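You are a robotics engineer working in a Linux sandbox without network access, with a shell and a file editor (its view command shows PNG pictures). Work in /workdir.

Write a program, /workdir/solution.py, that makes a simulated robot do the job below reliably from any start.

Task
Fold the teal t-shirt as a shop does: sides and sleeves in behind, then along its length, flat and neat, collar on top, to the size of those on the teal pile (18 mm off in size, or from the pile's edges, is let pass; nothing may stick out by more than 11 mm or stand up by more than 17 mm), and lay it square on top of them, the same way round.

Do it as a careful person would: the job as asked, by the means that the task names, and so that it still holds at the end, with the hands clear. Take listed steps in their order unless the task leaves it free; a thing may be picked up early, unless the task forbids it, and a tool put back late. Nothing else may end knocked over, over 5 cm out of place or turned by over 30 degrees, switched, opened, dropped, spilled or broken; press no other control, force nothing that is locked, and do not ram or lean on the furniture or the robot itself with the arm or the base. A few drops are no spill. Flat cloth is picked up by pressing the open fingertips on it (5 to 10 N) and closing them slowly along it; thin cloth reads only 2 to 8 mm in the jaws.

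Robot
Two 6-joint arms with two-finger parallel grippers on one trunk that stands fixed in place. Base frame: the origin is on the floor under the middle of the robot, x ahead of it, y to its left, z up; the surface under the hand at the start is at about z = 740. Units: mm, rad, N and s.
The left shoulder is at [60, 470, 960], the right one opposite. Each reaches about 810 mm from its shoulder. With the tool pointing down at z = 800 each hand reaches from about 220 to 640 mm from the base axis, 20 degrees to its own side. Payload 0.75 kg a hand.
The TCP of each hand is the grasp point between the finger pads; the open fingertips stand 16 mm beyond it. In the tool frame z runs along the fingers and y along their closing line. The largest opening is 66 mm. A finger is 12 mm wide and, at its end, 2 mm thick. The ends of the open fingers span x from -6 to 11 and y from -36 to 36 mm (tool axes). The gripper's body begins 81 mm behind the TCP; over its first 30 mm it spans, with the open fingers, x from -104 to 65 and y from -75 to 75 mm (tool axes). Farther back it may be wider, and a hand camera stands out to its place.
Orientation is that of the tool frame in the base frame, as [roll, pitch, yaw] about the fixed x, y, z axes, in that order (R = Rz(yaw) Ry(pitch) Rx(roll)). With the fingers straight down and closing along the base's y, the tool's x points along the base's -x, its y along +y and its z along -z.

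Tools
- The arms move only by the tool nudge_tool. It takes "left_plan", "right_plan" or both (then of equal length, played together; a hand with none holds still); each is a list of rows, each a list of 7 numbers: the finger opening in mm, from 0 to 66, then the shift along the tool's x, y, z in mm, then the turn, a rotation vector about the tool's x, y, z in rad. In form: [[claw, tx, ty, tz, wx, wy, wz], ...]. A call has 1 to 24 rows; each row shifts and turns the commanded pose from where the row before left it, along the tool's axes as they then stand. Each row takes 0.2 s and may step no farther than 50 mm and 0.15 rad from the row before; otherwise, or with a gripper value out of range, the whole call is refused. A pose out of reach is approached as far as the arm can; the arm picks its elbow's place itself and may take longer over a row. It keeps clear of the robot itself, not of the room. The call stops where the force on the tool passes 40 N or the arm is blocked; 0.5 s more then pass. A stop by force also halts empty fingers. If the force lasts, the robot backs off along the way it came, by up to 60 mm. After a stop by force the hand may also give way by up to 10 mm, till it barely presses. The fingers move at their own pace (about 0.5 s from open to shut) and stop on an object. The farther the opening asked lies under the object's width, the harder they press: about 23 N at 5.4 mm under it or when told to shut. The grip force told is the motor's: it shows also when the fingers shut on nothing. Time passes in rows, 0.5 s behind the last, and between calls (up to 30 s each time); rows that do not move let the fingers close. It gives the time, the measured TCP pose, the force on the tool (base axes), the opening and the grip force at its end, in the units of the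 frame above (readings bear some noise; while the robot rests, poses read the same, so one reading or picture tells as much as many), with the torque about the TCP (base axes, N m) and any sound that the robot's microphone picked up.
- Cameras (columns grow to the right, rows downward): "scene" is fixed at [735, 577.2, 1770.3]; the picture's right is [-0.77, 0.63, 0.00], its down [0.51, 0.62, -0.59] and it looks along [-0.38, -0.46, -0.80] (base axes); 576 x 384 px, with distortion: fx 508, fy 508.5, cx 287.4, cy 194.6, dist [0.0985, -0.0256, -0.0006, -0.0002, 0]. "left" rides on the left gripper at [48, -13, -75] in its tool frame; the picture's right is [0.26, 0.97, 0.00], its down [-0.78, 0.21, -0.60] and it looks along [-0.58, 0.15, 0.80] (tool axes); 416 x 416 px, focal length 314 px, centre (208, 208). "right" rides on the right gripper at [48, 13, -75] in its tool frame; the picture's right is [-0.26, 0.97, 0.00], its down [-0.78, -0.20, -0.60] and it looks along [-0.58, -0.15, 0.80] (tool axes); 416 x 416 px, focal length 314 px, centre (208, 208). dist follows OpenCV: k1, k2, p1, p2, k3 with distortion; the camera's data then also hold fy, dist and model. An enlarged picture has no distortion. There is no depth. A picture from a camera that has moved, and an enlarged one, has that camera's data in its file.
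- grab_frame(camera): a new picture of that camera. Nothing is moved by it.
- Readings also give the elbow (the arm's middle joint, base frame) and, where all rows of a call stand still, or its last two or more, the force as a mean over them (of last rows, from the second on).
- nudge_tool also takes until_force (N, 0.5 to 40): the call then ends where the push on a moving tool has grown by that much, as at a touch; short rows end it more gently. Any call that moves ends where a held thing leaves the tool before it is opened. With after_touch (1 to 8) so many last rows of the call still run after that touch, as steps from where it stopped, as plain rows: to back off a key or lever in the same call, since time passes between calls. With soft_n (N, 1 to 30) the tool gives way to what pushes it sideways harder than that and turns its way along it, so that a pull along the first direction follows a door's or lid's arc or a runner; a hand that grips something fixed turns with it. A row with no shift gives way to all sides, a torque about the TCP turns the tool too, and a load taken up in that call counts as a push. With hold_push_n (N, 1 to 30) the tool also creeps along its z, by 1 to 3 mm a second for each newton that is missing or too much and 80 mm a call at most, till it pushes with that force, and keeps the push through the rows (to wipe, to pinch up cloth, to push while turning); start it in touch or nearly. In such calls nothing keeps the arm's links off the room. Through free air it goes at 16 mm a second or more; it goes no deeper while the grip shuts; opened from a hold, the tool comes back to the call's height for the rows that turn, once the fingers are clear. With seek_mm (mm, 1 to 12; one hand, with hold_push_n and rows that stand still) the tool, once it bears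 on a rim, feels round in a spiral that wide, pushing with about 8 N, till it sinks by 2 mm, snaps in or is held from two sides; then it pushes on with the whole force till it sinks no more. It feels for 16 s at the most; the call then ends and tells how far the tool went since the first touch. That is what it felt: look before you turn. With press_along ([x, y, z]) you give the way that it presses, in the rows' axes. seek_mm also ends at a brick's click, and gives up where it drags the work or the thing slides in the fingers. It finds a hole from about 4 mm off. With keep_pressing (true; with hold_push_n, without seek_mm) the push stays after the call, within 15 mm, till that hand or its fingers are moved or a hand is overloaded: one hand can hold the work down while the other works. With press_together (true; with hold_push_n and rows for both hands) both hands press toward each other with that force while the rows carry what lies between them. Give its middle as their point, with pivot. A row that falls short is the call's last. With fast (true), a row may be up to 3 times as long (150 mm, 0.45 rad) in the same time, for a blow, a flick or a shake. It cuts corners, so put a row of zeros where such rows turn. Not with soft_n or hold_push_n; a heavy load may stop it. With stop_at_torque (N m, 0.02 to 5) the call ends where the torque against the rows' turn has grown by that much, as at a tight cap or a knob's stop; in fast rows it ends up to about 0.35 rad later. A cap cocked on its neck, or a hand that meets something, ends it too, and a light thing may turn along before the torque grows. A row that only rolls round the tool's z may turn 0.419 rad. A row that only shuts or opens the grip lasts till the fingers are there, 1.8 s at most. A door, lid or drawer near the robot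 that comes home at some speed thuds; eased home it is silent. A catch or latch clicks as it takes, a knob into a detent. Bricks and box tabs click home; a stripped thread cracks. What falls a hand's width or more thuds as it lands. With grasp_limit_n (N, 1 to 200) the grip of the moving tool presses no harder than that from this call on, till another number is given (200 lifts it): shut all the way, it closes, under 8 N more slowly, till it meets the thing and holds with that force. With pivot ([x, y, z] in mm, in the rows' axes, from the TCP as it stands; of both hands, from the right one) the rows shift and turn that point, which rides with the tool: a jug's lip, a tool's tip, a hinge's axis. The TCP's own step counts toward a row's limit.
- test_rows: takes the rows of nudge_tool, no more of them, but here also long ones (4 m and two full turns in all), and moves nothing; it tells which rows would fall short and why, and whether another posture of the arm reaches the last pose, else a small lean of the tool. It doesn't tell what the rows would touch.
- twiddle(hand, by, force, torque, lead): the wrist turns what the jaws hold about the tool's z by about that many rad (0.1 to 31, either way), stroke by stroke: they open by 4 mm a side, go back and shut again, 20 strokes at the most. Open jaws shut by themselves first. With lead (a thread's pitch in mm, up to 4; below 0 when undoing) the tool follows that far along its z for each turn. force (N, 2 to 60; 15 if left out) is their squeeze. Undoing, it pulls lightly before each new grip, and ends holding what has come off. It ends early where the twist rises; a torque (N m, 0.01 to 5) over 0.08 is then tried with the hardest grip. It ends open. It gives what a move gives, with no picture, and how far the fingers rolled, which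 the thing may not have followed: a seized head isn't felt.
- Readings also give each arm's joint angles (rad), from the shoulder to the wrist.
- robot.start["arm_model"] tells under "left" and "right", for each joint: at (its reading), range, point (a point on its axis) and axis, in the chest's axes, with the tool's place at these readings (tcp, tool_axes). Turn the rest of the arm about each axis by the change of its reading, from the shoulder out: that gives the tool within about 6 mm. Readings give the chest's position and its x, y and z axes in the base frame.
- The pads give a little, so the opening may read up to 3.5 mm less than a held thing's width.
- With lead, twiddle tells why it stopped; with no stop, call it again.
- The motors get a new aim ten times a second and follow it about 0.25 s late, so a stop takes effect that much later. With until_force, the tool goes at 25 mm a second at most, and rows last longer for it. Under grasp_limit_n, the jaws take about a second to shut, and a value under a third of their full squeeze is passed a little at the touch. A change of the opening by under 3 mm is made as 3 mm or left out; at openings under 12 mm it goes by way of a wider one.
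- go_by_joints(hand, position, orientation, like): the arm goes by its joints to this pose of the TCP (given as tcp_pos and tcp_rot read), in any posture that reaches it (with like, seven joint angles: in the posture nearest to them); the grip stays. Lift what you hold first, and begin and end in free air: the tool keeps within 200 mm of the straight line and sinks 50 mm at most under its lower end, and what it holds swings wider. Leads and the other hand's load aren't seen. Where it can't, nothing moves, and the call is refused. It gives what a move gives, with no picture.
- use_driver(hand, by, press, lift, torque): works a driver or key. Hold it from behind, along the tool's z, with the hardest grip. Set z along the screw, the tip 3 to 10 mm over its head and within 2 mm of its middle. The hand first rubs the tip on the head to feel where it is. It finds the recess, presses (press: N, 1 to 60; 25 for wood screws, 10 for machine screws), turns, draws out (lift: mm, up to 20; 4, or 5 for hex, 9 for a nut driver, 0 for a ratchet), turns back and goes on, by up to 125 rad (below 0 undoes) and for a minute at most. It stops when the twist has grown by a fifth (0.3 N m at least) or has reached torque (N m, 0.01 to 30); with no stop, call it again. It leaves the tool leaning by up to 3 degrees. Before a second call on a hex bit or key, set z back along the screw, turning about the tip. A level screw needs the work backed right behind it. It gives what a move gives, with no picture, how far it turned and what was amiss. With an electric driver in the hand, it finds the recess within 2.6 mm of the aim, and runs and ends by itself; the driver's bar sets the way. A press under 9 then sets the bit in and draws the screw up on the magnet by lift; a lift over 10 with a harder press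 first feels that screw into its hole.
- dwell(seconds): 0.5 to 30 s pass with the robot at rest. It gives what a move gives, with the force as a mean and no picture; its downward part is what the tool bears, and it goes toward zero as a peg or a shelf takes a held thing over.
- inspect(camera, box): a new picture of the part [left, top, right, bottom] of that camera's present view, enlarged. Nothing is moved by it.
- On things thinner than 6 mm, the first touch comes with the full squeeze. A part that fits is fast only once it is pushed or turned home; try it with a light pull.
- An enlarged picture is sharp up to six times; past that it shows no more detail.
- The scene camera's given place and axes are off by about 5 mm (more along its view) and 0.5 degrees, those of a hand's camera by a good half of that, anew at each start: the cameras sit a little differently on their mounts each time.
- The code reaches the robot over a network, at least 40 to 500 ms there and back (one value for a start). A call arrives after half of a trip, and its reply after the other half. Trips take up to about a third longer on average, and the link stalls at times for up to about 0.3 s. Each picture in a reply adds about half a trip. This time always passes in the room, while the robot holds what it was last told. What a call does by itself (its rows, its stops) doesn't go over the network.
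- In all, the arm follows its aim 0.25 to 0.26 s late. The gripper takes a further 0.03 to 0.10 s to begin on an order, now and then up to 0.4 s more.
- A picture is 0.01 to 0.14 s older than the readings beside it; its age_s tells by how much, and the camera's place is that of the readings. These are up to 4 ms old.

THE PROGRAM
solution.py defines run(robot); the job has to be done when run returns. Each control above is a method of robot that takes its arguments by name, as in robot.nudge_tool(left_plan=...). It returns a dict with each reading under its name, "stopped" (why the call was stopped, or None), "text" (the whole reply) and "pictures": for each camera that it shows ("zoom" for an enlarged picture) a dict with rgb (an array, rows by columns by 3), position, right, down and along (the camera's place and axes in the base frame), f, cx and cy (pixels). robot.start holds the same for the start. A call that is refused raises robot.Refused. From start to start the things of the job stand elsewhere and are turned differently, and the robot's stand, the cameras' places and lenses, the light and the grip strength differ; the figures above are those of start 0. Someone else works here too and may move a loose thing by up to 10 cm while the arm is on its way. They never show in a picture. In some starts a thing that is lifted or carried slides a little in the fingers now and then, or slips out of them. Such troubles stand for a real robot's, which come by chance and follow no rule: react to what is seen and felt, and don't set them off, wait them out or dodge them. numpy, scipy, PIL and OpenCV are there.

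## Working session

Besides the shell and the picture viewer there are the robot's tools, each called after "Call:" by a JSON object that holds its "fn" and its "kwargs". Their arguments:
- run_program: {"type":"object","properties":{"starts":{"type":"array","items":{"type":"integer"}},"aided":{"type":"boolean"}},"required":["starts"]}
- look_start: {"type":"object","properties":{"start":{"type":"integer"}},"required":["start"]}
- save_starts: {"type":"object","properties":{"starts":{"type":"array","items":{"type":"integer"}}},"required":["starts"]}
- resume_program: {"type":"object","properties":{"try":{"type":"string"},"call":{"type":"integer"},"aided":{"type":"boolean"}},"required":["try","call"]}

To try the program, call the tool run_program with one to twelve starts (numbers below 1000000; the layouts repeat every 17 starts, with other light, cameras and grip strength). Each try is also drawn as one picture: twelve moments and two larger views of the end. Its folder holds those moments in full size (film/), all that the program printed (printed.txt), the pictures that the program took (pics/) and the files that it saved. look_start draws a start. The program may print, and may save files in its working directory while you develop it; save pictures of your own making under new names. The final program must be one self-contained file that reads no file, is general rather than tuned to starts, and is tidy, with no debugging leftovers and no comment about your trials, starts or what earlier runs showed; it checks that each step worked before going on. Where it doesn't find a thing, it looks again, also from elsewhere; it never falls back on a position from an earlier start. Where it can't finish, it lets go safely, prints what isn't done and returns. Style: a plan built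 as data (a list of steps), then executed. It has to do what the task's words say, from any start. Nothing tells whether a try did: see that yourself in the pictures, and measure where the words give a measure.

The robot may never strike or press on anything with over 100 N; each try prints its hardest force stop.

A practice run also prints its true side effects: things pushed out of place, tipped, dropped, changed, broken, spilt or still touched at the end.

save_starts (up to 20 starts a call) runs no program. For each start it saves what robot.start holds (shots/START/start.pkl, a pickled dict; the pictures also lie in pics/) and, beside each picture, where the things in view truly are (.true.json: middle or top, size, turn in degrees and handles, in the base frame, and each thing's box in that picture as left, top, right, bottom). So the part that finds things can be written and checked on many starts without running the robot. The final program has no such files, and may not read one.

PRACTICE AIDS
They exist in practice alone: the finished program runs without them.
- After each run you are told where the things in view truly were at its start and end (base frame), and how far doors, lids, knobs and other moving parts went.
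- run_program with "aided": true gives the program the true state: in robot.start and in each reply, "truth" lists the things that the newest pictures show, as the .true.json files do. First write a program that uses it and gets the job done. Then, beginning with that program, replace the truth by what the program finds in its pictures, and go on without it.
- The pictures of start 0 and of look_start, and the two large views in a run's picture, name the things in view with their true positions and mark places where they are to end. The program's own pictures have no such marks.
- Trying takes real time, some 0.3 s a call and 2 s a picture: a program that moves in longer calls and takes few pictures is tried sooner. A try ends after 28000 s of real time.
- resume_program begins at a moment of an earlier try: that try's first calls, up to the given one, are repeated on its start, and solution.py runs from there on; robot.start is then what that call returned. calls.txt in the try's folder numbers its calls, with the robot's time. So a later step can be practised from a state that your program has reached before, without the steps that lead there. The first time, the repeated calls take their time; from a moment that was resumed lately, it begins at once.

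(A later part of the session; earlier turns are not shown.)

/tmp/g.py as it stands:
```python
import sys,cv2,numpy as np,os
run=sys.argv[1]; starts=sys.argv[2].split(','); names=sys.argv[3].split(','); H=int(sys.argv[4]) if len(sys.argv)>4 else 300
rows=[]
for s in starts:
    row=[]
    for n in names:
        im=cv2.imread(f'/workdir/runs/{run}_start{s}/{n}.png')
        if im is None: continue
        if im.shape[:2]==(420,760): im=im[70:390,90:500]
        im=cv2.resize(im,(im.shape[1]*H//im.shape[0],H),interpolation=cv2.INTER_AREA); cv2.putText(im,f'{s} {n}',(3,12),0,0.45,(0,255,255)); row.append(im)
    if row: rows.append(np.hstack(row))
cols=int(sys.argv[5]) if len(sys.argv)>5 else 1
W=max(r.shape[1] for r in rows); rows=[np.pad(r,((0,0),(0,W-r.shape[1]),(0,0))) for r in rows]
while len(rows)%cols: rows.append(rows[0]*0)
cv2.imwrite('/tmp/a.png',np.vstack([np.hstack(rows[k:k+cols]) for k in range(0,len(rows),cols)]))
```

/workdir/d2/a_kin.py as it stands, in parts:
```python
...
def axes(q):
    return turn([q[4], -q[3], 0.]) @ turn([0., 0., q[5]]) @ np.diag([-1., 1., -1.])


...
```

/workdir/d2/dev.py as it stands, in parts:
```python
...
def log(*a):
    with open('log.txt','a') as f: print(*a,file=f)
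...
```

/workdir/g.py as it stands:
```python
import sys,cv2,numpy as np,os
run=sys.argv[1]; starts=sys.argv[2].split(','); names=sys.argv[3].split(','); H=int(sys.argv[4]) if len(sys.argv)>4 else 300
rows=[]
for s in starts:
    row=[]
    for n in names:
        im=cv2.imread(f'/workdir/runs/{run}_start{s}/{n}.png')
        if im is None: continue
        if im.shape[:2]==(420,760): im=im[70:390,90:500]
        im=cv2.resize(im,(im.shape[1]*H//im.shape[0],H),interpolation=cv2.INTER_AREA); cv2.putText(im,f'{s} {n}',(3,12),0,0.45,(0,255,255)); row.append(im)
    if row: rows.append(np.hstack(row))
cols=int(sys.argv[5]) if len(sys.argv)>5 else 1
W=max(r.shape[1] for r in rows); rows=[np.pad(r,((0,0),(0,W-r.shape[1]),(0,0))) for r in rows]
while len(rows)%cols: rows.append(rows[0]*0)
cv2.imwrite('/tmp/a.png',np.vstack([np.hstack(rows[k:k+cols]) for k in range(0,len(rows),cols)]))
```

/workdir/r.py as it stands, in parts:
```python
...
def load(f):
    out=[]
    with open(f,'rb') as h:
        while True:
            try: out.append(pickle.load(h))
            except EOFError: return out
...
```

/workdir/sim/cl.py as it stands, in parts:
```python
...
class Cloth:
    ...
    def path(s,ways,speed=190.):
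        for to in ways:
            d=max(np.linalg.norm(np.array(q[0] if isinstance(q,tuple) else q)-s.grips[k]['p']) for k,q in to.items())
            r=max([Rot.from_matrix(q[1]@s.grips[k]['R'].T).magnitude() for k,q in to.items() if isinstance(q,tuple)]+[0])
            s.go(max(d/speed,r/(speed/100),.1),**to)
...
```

```bash
cd /workdir; python3 g.py 015 0,1,2,4,5,6,7,9,11,13,15,16 m4,m5 250 3; cat sim/t4.py sim/t5.py sim/t6.py | head -120; sed -n 1,200p runs/015_start0/log.txt | cut -c1-260 | sed -n 25,75p
```

```text
from lib import *
def job(k):
    kind,y,l=k
    if kind=='U':
        c=strip(False,lb=16)
        for h,s in S.items(): c.grab(h,[225+(461 if y<60 else 437),s*y],frame(1.57),30,l)
        c.go(.3); b=lambda x,z:{h:A([x,s*y,z]) for h,s in S.items()}
        c.path([b(670,60),b(650,250),b(640,480)]); c.go(2); c.snap(f'{k}',20,140)
        c.path([b(620,440),b(520,340),b(420,240),b(400,215),b(450,200),b(540,140),b(600,70),b(622,22)]); c.drop(); c.snap(scale=.7)
    elif kind=='k1':
        c=strip(False,lb=16)
        for h,s in S.items(): c.grab(h,[225+239,s*y],frame(1.57),50,l)
        c.go(.3); b=lambda x,z:{h:A([x,s*y,z]) for h,s in S.items()}
        c.path([b(490,60),b(570,170),b(615,262)]); c.go(2.); c.snap(f'{k}',20,60)
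        c.path([b(575,205),b(510,140),b(440,72),b(395,36),b(360,20)],150); c.drop(); c.snap('laid',scale=.7)
    else:
        c=strip(lb=16); flip(c,high=150,y=52,below=18,w=30,chest=252); x0=c.x[:,0].min(); c.box=(A([x0-20-122,0,0]),A([122,107,41]),8)
        for h,s in S.items(): c.grab(h,[x0+20,s*80],frame(1.57),44,l)
        c.go(.3); b=lambda x,z:{h:A([x0+x,s*81,z]) for h,s in S.items()}
        c.path([b(10,y*.7),b(-30,y),b(-120,y)],150); c.snap(f'{k} {c.pull.round(1)}',20,80,scale=.7); c.path([b(-210,y),b(-245,62)],150); c.drop(); c.snap(f'{x0-264:.0f}',scale=.7)
    return c.frames
r=pmap(job,[('U',52,1),('U',88,2),('U',70,1),('k1',50,1),('k1',50,2),('k1',35,1),('drag',70,1),('drag',100,1),('drag',140,1)]); sheet([r[i]+r[i+1]+r[i+2] for i in (0,3,6)])
from lib import *
def job(k):
    first,ret,hi,roll,lb=k; c=flat(lb=lb)
    hem=lambda r,roll:over(c,{h:c.pt((17,s*160))[:2] for h,s in S.items()},{h:(667-r,s*60) for h,s in S.items()},55,roll=roll)
    slv=lambda r:over(c,{h:c.pt((350,s*250))[:2] for h,s in S.items()},{h:(684-350+r,-s*28) for h,s in S.items()},hi,roll=roll,order=['L','R'])
    if first=='hem': hem(ret,roll); c.snap(str(k)); slv(0)
    else: slv(ret); c.snap(str(k)); hem(0,0)
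    c.snap(); print(k,edges(c)); return c.frames
r=pmap(job,[('hem',0,110,3.1,16),('hem',0,70,0,16),('hem',0,110,3.1,12),('slv',0,110,3.1,16),('slv',-20,110,3.1,16),('slv',0,140,0,16),('slv',0,110,3.1,12),('slv',-20,70,3.1,12),('slv',0,140,0,12)]); sheet([r[i]+r[i+1]+r[i+2] for i in (0,3,6)])
from lib import *
def job(k):
    kind,hi,y,l,lb=k; c=strip(lb=lb); flip(c,high=160,y=62,below=24,w=30,chest=253); r0=report(c); x0=nose(c,y,layers=l); e=x0-22
    b=lambda x,z:{h:A([x,s*y,z]) for h,s in S.items()}; c.box=(A([e-122,0,0]),A([122,107,41]),12); pull=0
    if kind=='drag':
        for w_ in [b(x0+12,60),b(x0-5,hi*.75),b(x0-40,hi),b(e-80,hi),b(e-130,hi),b(e-170,41+(hi-41)*.75),b(e-210,41+(hi-41)*.35),b(e-234,41+14)]:
            c.path([w_],150); pull=max(pull,-c.pull[0])
            if abs(w_['L'][0]-e+80)<1: c.snap(f'{k}',20,80,scale=.7)
    else:
        c.path([b(x0+20,60),b(x0+60,200),b(x0+40,285),b(e-10,285)]); c.go(1.); c.snap(f'{k}',20,60,scale=.7); c.path([b(e-40,41+205),b(e-120,41+130),b(e-200,41+50),b(e-234,55)],150)
    c.drop(); c.snap(f'{r0}>{report(c)} {pull:.1f}',scale=.75); return c.frames
r=pmap(job,[('drag',120,80,1,16),('drag',160,80,1,16),('drag',200,80,1,16),('drag',160,60,1,16),('drag',160,80,2,16),('drag',160,80,1,12),('hang',0,80,1,16),('hang',0,80,2,16),('hang',0,60,2,16)]); sheet([r[i]+r[i+1]+r[i+2] for i in (0,3,6)])
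  view 15 right
  calib 439 403 [-1.4  0.  -0.3  5.5  1.9  2.4] [ 0.  -0.2  0.2 -0.8  2.8 -1.3]
{'left': 232, 'right': 171}
  calib 723 655 [-2.1  0.3 -0.4  5.4  2.   2.4] [ 0.1 -0.3  0.2 -0.8  2.8 -1.2]
{'left': 468, 'right': 306}
PILE [ 519. -534.] [ 0.99 -0.14] 233.62808227539062 208.45506286621094
 t 30.0   | l [478. 309. 937.] [ 0.17 -0.82  1.21] err [1. 0. 3.] F [0.2, 0.2, 0.7] gap 66.0 | r [ 386. -278. 1033.] [ 0.05  1.21 -1.23] err [-1. -0.  6.] F [0.3, 0.0, 0.2] gap 66.0
  view 16 left
TAKE left [511. 258.] [0.28 0.96] 0
 t 35.7   | l [508. 262. 840.] [ 0.01 -0.07 -1.61] err [-1.  0.  2.] F [-2.6, 0.6, 0.1] gap 43.9
 t 37.1   | l [515. 256. 780.] [ 0.01 -0.   -1.85] err [ 3. -2.  8.] F [1.1, 0.3, 0.8] gap 43.9
 t 44.5   | l [512. 255. 759.] [ 0.01 -0.01 -1.86] err [ 5. -4.  7.] F [0.0, 0.9, 8.5] gap 4.4
   pinch miss [ 1.06 -2.34  2.57  0.01 -0.01 -0.  ]
 t 49.9   | l [ 323. -115. 1316.] [ 0.59 -1.25 -1.15] err [ -1. -13. -20.] F [-0.1, 1.6, -3.0] gap 4.4
 t 50.8   | l [ 320. -120. 1338.] [ 0.62 -1.37 -1.16] err [  0. -11. -17.] F [1.2, 0.0, 1.0] gap 4.4
 t 56.2   | l [ 384.  246. 1088.] [ 0.32 -0.21 -0.6 ] err [ 1. -3.  2.] F [2.5, -1.9, 1.0] gap 4.2 | r [ 377. -187. 1006.] [ 0.03  1.12 -1.28] err [-4. -3.  4.] F [-1.6, -0.8, -0.2] gap 66.0
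 t 57.9   | l [400. 386. 965.] [ 0.39 -0.1  -0.23] err [-0. -5.  5.] F [1.3, 0.5, 1.2] gap 4.2 | r [ 363. -103. 1000.] [ 0.05  0.94 -1.28] err [-1. -3.  5.] F [-2.4, -1.8, -0.8] gap 66.0
  view 17 right
  TRUTH {'centre': [400.0, 193.0, 788.0], 'corners': [[292.0, -49.0, 748.0], [388.0, -35.0, 747.0], [451.0, 351.0, 875.0], [390.0, 390.0, 952.0]], 'top_z': 966.0, 'own_corners': [[400.0, 149.0, 749.0], [303.0, -53.0, 742.0], [424.0, 75.0, 741.0], [390.0, 390.0
TAKE right [307. -39.] [-0.39 -0.92] 0
 t 63.5   | r [311. -39. 784.] [0.01 0.01 1.16] err [ 3.  0. 12.] F [-0.3, 0.0, 0.9] gap 43.9
 t 70.8   | r [309. -36. 759.] [0.02 0.03 1.17] err [ 6.  4. 12.] F [0.9, 1.5, 8.3] gap 4.4
   pinch miss [ 2.09  3.47  3.33  0.02  0.03 -0.  ]
 t 76.2   | l [554. 356. 896.] [ 0.38 -0.09 -0.23] err [-8. -4. -2.] F [-2.9, -0.4, -1.0] gap 4.2 | r [ 554. -131.  899.] [0.32 0.23 0.61] err [-7. -1.  1.] F [-2.7, -2.6, -0.5] gap 3.9
 t 77.1   | l [583. 356. 867.] [ 0.38 -0.08 -0.21] err [-7. -4. -3.] F [-4.2, 0.5, 0.7] gap 4.2 | r [ 583. -131.  869.] [0.32 0.22 0.58] err [-7. -1. -1.] F [-4.8, -2.7, -0.2] gap 3.9
 t 82.8   | r [ 359.  -81. 1043.] [ 0.05  0.94 -1.27] err [ 2. -2. -3.] F [2.2, 2.1, 0.3] gap 65.8
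  view 18 right
  TRUTH {'centre': [553.0, 118.0, 763.0], 'corners': [[378.0, -23.0, 749.0], [605.0, -124.0, 756.0], [613.0, 360.0, 848.0], [484.0, 311.0, 742.0]], 'top_z': 870.0, 'own_corners': [[446.0, 58.0, 755.0], [572.0, -135.0, 742.0], [379.0, -11.0, 741.0], [575.0, 361
TAKE right [386.  -3.] [-0.82 -0.57] 0
 t 87.6   | r [388.  -4. 775.] [0.   0.   0.59] err [ 2. -1.  3.] F [0.1, -0.4, 1.0] gap 43.7
 t 94.6   | r [390.  -0. 760.] [0.02 0.02 0.59] err [6. 2. 4.] F [0.4, -1.0, 9.5] gap 4.7
   pinch miss [ 4.19  3.3   3.68  0.02  0.02 -0.01]
 t 98.8   | l [ 248.  224. 1214.] [ 0.01 -0.3  -1.58] err [-3. -6. -1.] F [1.6, -1.3, 1.7] gap 4.2 | r [ 252. -230. 1211.] [0.   0.31 1.57] err [ 2. -1. -4.] F [2.0, 2.0, 1.6] gap 4.2
 t 102.7   | l [620. 226. 782.] [-0.01 -0.3  -1.57] err [-5. -4.  2.] F [-7.1, 1.7, 0.1] gap 4.2 | r [ 616. -227.  773.] [-0.02  0.31  1.58] err [-9.  3. -8.] F [-5.8, -1.7, 0.5] gap 4.2
 t 109.1   | l [622. 226. 783.] [-0.01 -0.3  -1.57] err [-3. -4.  3.] F [-2.1, 0.0, 0.8] gap 44.2 | r [ 620. -226.  773.] [-0.01  0.31  1.58] err [-5.  3. -7.] F [-1.3, -0.5, 0.6] gap 44.2
 t 110.3   | l [623. 226. 894.] [ 0.06 -0.32 -1.57] err [ -2.  -4. -12.] F [3.7, -1.0, -0.3] gap 44.2 | r [ 619. -226.  888.] [0.04 0.33 1.57] err [ -6.   4. -18.] F [1.9, -0.1, -1.3] gap 44.2
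 t 115.6   | l [ 478.  191. 1141.] [ 0.22 -0.87  1.16] err [ 2.  1. -6.] F [3.3, -1.1, 1.1] gap 66.0 | r [ 480. -196. 1139.] [ 0.22  0.87 -1.17] err [ 3. -5. -9.] F [3.3, 1.0, 1.7] gap 66.0
  view 19 left
  view 20 right
 t 117.4   | l [ 340.  189. 1173.] [ 0.01 -0.85  1.3 ] err [ 1. -1. -0.] F [2.8, -1.5, 0.9] gap 66.0 | r [ 340. -196. 1169.] [ 0.    0.87 -1.32] err [ 1. -5. -4.] F [2.1, 0.5, 1.8] gap 66.0
  view 21 left
  view 22 right
  TRUTH {'centre': [509.0, 5.0, 749.0], 'corners': [[285.0, -167.0, 749.0], [634.0, -251.0, 745.0], [649.0, 237.0, 761.0], [290.0, 181.0, 743.0]], 'top_z': 781.0, 'own_corners': [[290.0, 181.0, 743.0], [286.0, -161.0, 742.0], [627.0, -241.0, 747.0], [649.0, 23
HEM {'left': array([283.14285714, 177.14285714]), 'right': array([ 277.14285714, -165.14285714])} 342.3382978927155
TAKE left [300. 163.] [0.02 1.  ] 0
TAKE right [ 294. -151.] [0.02 1.  ] 0
 t 123.9   | l [301. 166. 846.] [ 0.01 -0.02 -1.46] err [-1.  2.  1.] F [-1.8, 3.5, 0.8] gap 32.0 | r [ 294. -155.  845.] [0.   0.04 1.42] err [-2. -2.  0.] F [-0.5, -2.1, 0.8] gap 32.0
 t 125.2   | l [303. 159. 778.] [ 0.01 -0.   -1.59] err [ 3. -3.  6.] F [1.2, 0.1, 0.8] gap 32.0 | r [ 295. -147.  774.] [0.01 0.02 1.54] err [1. 4. 2.] F [-0.7, 0.7, 1.3] gap 32.0
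 t 132.4   | l [299. 159. 759.] [ 0.02 -0.02 -1.59] err [ 3. -7.  6.] F [1.1, -1.5, 7.9] gap 2.6 | r [ 295. -148.  760.] [0.01 0.02 1.55] err [1. 8. 2.] F [-0.5, 0.3, 7.7] gap 4.2
   pinch miss [-0.77 -4.27  3.43  0.02 -0.02 -0.  ]
   pinch miss [ 0.4   3.73  3.56  0.01  0.02 -0.  ][ WARN:0@0.130] global loadsave.cpp:275 findDecoder imread_('/workdir/runs/015_start5/m4.png'): can't open/read file: check file path/integrity
[ WARN:0@0.130] global loadsave.cpp:275 findDecoder imread_('/workdir/runs/015_start5/m5.png'): can't open/read file: check file path/integrity
```

View /tmp/a.png

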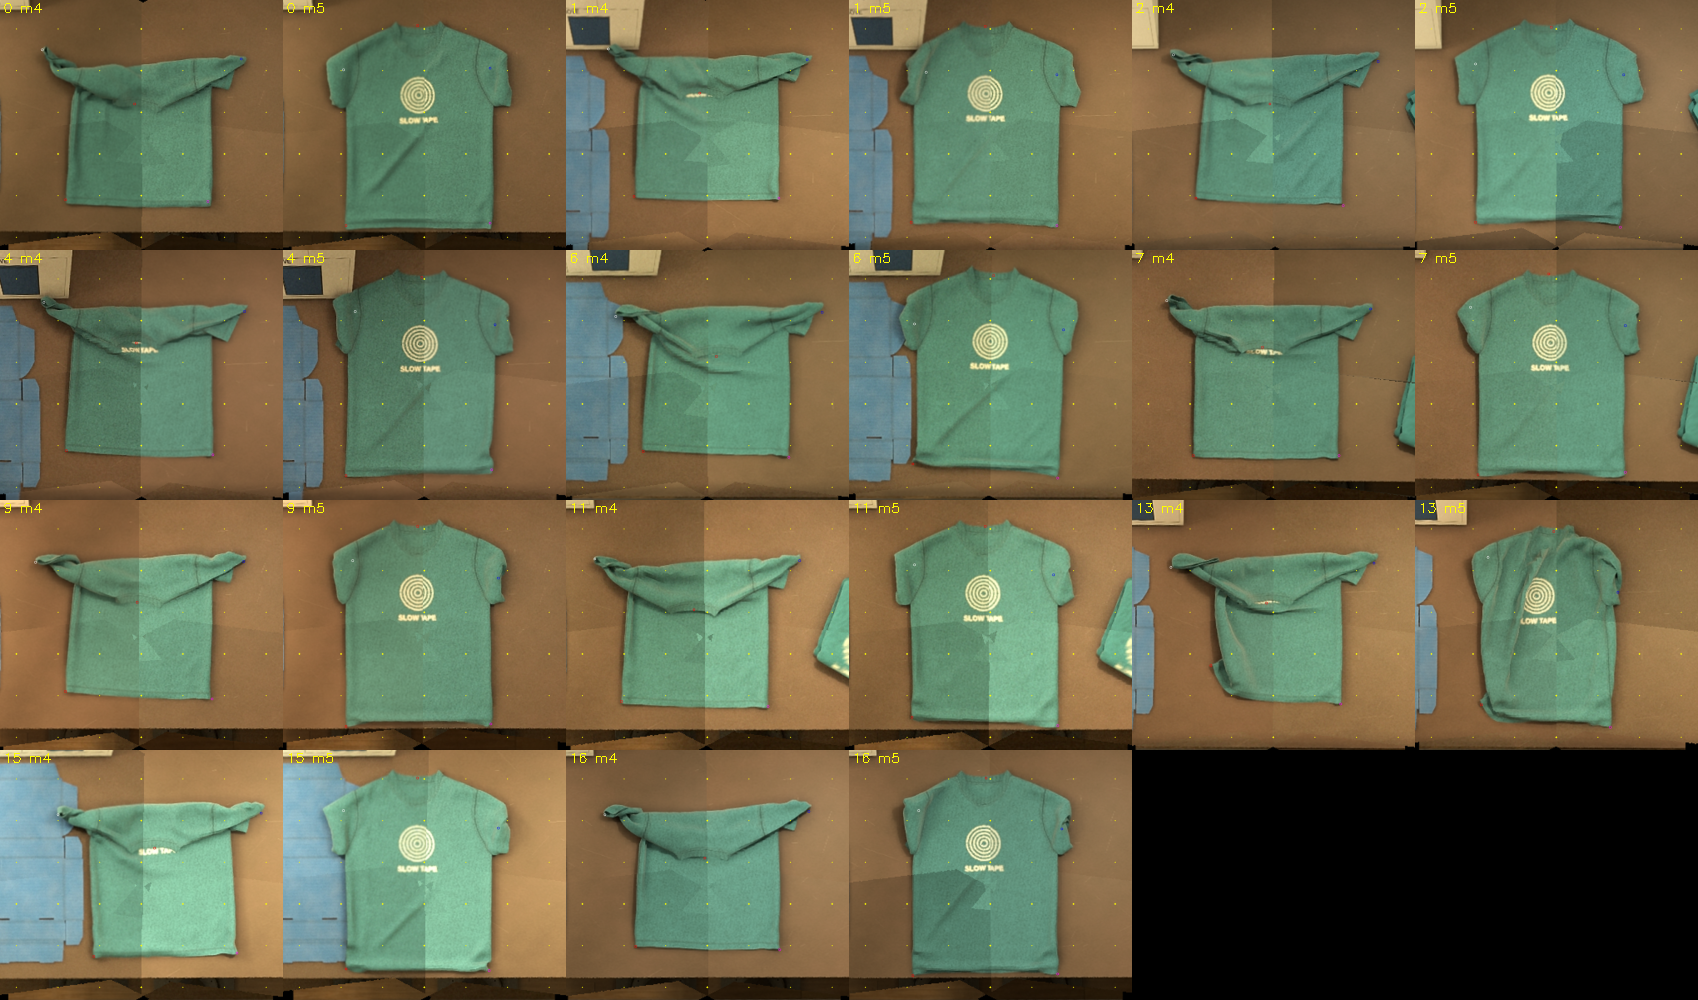

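```bash
cd /workdir; python3 - <<'E'
import cv2,numpy as np
a=[cv2.imread(f'runs/015_start{s}/m0.png') for s in (1,13)]
b=cv2.imread('shots/1/pics/000_scene.png'); c=cv2.imread('shots/0/pics/000_scene.png')
print(a[0].shape,b.shape)
top=np.hstack(a); bot=np.hstack([cv2.resize(x,(760,507)) for x in (b,c)]); cv2.imwrite('/tmp/a.png',np.vstack([top,bot]))
E
grep -h -B1 -A1 "blocked\|SOFT" runs/01[2-5]_start*/log.txt | cut -c1-250 | head -40; nproc
```

```text
(420, 760, 3) (384, 576, 3)
 t 312.9   | l [241.  64. 768.] [ 0.01 -0.31 -0.79] err [ 2.  9. -6.] F [-0.6, 1.8, 2.6] gap 2.8 | r [235. -83. 771.] [0.01 0.31 1.03] err [5. 1. 2.] F [0.6, 0.9, 1.8] gap 3.5
 t 314.4 stopped in row 4 (right hand): the arm was blocked (arm near the robot's body); the commanded pose is now the measured one  | l [233.  62. 767.] [ 0.   -0.3  -0.79] err [ 6.  6. -7.] F [-0.3, 1.4, 2.5] gap 30.4 | r [226. -84. 768.] [0.   0.3
--
 t 324.7   | l [ 278. -200.  810.] [ 0.53 -0.46 -1.28] err [28.  2. -9.] F [2.4, -3.1, 0.7] gap 2.4 | r [ 320. -383.  822.] [0.28 0.2  1.84] err [-6.  6. 17.] F [-0.1, 0.8, -0.2] gap 0.0
 t 326.3 stopped in row 4 (left hand): the arm was blocked (arm near the robot's body); the commanded pose is now the measured one  | l [ 255. -206.  812.] [ 0.51 -0.46 -1.3 ] err [27.  3. -7.] F [-0.2, 3.6, -0.2] gap 50.2 | r [ 306. -387.  819.] [0.
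2
```

View /tmp/a.png

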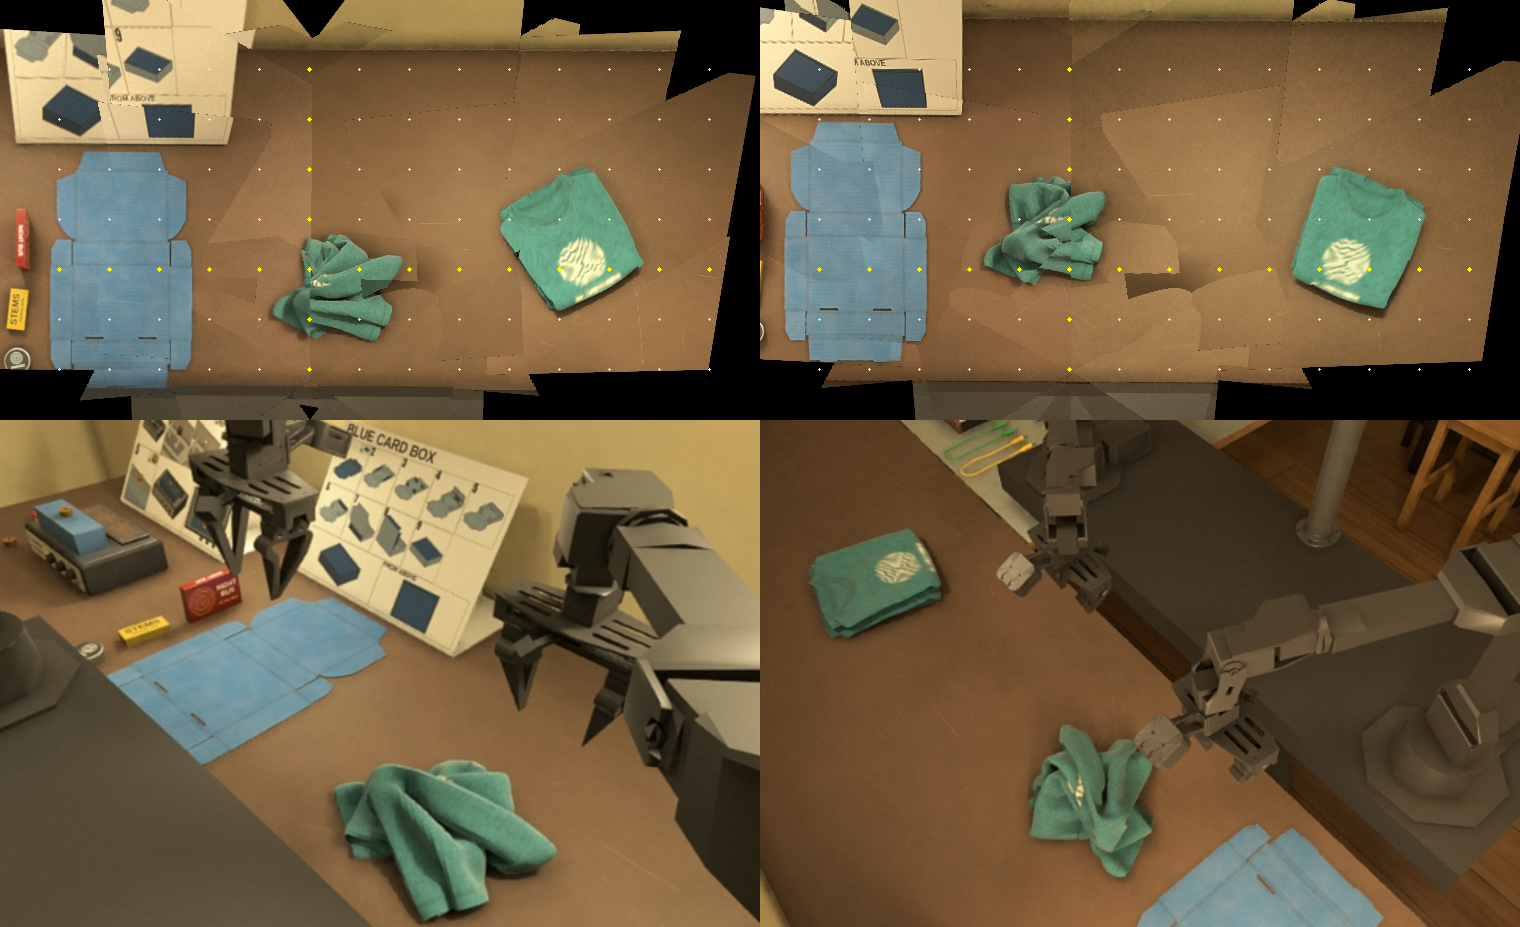

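```bash
cd /workdir; cat > /tmp/bm.py <<'E'
import sys,re,glob,numpy as np
sys.path.insert(0,'/workdir'); import solution as S
np.set_printoptions(suppress=True,precision=2,linewidth=200)
def parts(h,gap):
    s=-1 if h=='left' else 1; g=gap/2
    return dict(tips=[(x,y*(g+3),16) for x in(-6,11) for y in(-1,1)],fing=[(x,y*(g+22),-60) for x in(-15,15) for y in(-1,1)],rail=[(x,y*max(52,g+42),z) for x in(-20,20) for y in(-1,1) for z in(-81,-111)],
      brk=[(-104,y*30,z) for y in(-1,1) for z in(-81,-111)],cam=[(x,13*s+y*22,z) for x,z in((65,-70),(75,-100),(40,-65)) for y in(-1,1)])
def dist(P): 
    return np.hypot(np.maximum(P[:,0]-170,0),np.maximum(P[:,2]-830,0)).min()
out=[]
for f in sorted(glob.glob('runs/01*/log.txt')+glob.glob('runs/00[89]*/log.txt')):
    for l in open(f):
        for m in re.finditer(r'\| ([lr]) \[([^\]]*)\] \[([^\]]*)\] err \[([^\]]*)\] F .*? gap ([\d.]+)',l):
            h={'l':'left','r':'right'}[m[1]]; q=np.array([float(v) for v in (m[2]+' '+m[3]).split()]); R=S.axes(q)
            d={k:round(dist(q[:3]+np.array(v)@R.T)) for k,v in parts(h,float(m[5])).items()}
            out.append((min(d.values()),f[5:-8],l.split()[1],h[0],q,m[4],m[5],d,'BLOCK' if 'robot\'s body' in l else ''))
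out.sort(key=lambda o:o[0])
for o in out[:22]+[o for o in out[22:] if o[-1]]: print(*o)
E
python3 /tmp/bm.py; grep -h -A1 "robot's body" runs/01*/log.txt | grep TEXT | cut -c1-400; python3 -c "
import pickle; s=pickle.load(open('/workdir/shots/0/start.pkl','rb')); print(s.keys()); print(s['text'][:1500])"
```

```text
0 012_start11 180.6 r [249.   126.   758.     0.15   0.15   0.79] 10.  9. 10. 28.1 {'tips': 62, 'fing': 34, 'rail': 14, 'brk': 121, 'cam': 0} 
0 012_start11 248.7 l [228.    92.   768.     0.    -0.3   -1.05] 11. 14. -2. 2.0 {'tips': 49, 'fing': 31, 'rail': 18, 'brk': 96, 'cam': 0} 
0 012_start11 248.7 r [237.   -56.   767.     0.01   0.32   0.76]  9.  2. -3. 4.3 {'tips': 56, 'fing': 39, 'rail': 26, 'brk': 128, 'cam': 0} 
0 012_start11 249.9 l [225.    89.   768.     0.    -0.31  -1.05] 19. 12. -2. 29.7 {'tips': 34, 'fing': 16, 'rail': 18, 'brk': 94, 'cam': 0} 
0 012_start11 249.9 r [227.   -56.   765.     0.     0.31   0.76] 11.  3. -6. 30.0 {'tips': 37, 'fing': 21, 'rail': 21, 'brk': 119, 'cam': 0} 
0 012_start13 268.6 l [233.    70.   771.     0.01  -0.31  -1.03] 17.  6.  0. 2.5 {'tips': 54, 'fing': 35, 'rail': 22, 'brk': 103, 'cam': 0} 
0 012_start13 268.6 r [240.   -73.   765.     0.02   0.33   0.77] 18. -1. -8. 4.1 {'tips': 59, 'fing': 41, 'rail': 25, 'brk': 129, 'cam': 0} 
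0 012_start13 269.9 l [228.    71.   768.     0.01  -0.31  -1.02] 24.  7. -3. 9.4 {'tips': 46, 'fing': 27, 'rail': 18, 'brk': 98, 'cam': 0} 
0 012_start13 269.9 r [238.   -74.   764.     0.02   0.33   0.76] 29. -1. -9. 10.0 {'tips': 55, 'fing': 37, 'rail': 24, 'brk': 128, 'cam': 0} 
0 012_start4 312.9 l [241.    64.   768.     0.01  -0.31  -0.79]  2.  9. -6. 2.8 {'tips': 60, 'fing': 43, 'rail': 29, 'brk': 130, 'cam': 0} 
0 012_start4 314.4 l [233.    62.   767.     0.    -0.3   -0.79]  6.  6. -7. 30.4 {'tips': 42, 'fing': 26, 'rail': 24, 'brk': 122, 'cam': 0} BLOCK
0 012_start4 314.4 r [226.   -84.   768.     0.     0.3    1.03]  8. -0. -1. 30.2 {'tips': 35, 'fing': 16, 'rail': 19, 'brk': 96, 'cam': 0} BLOCK
0 014_start0 156.2 l [245.   -98.   772.     0.16   0.02  -0.01]  0.  2. -0. 29.9 {'tips': 67, 'fing': 50, 'rail': 45, 'brk': 169, 'cam': 0} 
0 015_start0 159.9 l [ 243.   -100.    770.      0.21   -0.01    0.01] 15. -4. 17. 34.1 {'tips': 65, 'fing': 45, 'rail': 39, 'brk': 163, 'cam': 0} 
1 012_start4 312.9 r [235.   -83.   771.     0.01   0.31   1.03] 5. 1. 2. 3.5 {'tips': 55, 'fing': 36, 'rail': 23, 'brk': 105, 'cam': 1} 
2 012_start11 247.9 r [243.   -52.   772.     0.01   0.32   0.76] 7. 3. 1. 4.3 {'tips': 62, 'fing': 45, 'rail': 34, 'brk': 136, 'cam': 2} 
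2 014_start0 159.1 l [ 248.   -106.    762.      0.17   -0.01   -0.  ]  4. -4.  3. 3.4 {'tips': 70, 'fing': 53, 'rail': 45, 'brk': 169, 'cam': 2} 
2 015_start0 159.1 l [ 239.   -100.    777.      0.21    0.01    0.  ]  5. -2.  5. 34.1 {'tips': 62, 'fing': 42, 'rail': 39, 'brk': 161, 'cam': 2} 
2 015_start1 180.7 l [251.   -97.   765.     0.21  -0.01  -0.01] 20. -2. 17. 33.8 {'tips': 73, 'fing': 53, 'rail': 45, 'brk': 169, 'cam': 2} 
2 015_start7 167.2 l [248.   -96.   761.     0.17  -0.    -0.  ] 19. -3.  7. 33.9 {'tips': 70, 'fing': 53, 'rail': 45, 'brk': 169, 'cam': 2} 
3 012_start4 311.8 l [244.    64.   768.     0.01  -0.31  -0.79]  3.  5. -3. 2.8 {'tips': 63, 'fing': 46, 'rail': 31, 'brk': 133, 'cam': 3} 
4 012_start11 190.9 r [251.    60.   766.    -0.01   0.71   0.79]  1. 12. -2. 30.0 {'tips': 60, 'fing': 45, 'rail': 31, 'brk': 146, 'cam': 4} 
7 014_start16 326.3 l [ 255.   -206.    812.      0.51   -0.46   -1.3 ] 27.  3. -7. 50.2 {'tips': 67, 'fing': 14, 'rail': 11, 'brk': 96, 'cam': 7} BLOCK
66 014_start16 326.3 r [ 306.   -387.    819.      0.27    0.21    1.84]  3.  9. 14. 50.4 {'tips': 113, 'fing': 79, 'rail': 66, 'brk': 90, 'cam': 104} BLOCK
dict_keys(['stopped', 'text', 'time_s', 'left_tcp_pos', 'left_tcp_rot', 'left_ft_force', 'left_wrist_torque', 'left_finger_gap', 'left_gripper_force', 'left_joint angles', 'left_elbow', 'right_tcp_pos', 'right_tcp_rot', 'right_ft_force', 'right_wrist_torque', 'right_finger_gap', 'right_gripper_force', 'right_joint angles', 'right_elbow', 'chest position', 'chest axes', 'pictures', 'arm_model'])
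time_s: 0.0
left_tcp_pos: [389.5, 320.1, 1025.5]
left_tcp_rot: [3.131, -0.019, 3.14]
left_ft_force: [0.8, 0.1, 1.0]
left_wrist_torque: [-0.01, 0.01, -0.03]
left_finger_gap: 66.0
left_gripper_force: 0.0
left_joint angles: [0.428, 0.028, 0.0, 1.653, 0.0, 1.482, 0.424]
left_elbow: [122.1, 441.7, 1258.1]
right_tcp_pos: [349.0, -44.3, 991.6]
right_tcp_rot: [-3.124, -0.014, -3.133]
right_ft_force: [1.4, 0.4, 0.2]
right_wrist_torque: [-0.01, 0.01, 0.0]
right_finger_gap: 66.0
right_gripper_force: 0.1
right_joint angles: [0.974, 0.604, 0.0, 0.906, 0.002, 1.655, 0.965]
right_elbow: [182.7, -289.0, 1173.0]
chest position: [0.2, -0.0, 960.0]
chest axes: [[1.0, 0.0004, 0.0], [-0.0004, 1.0, 0.0], [0.0, 0.0, 1.0]]
```

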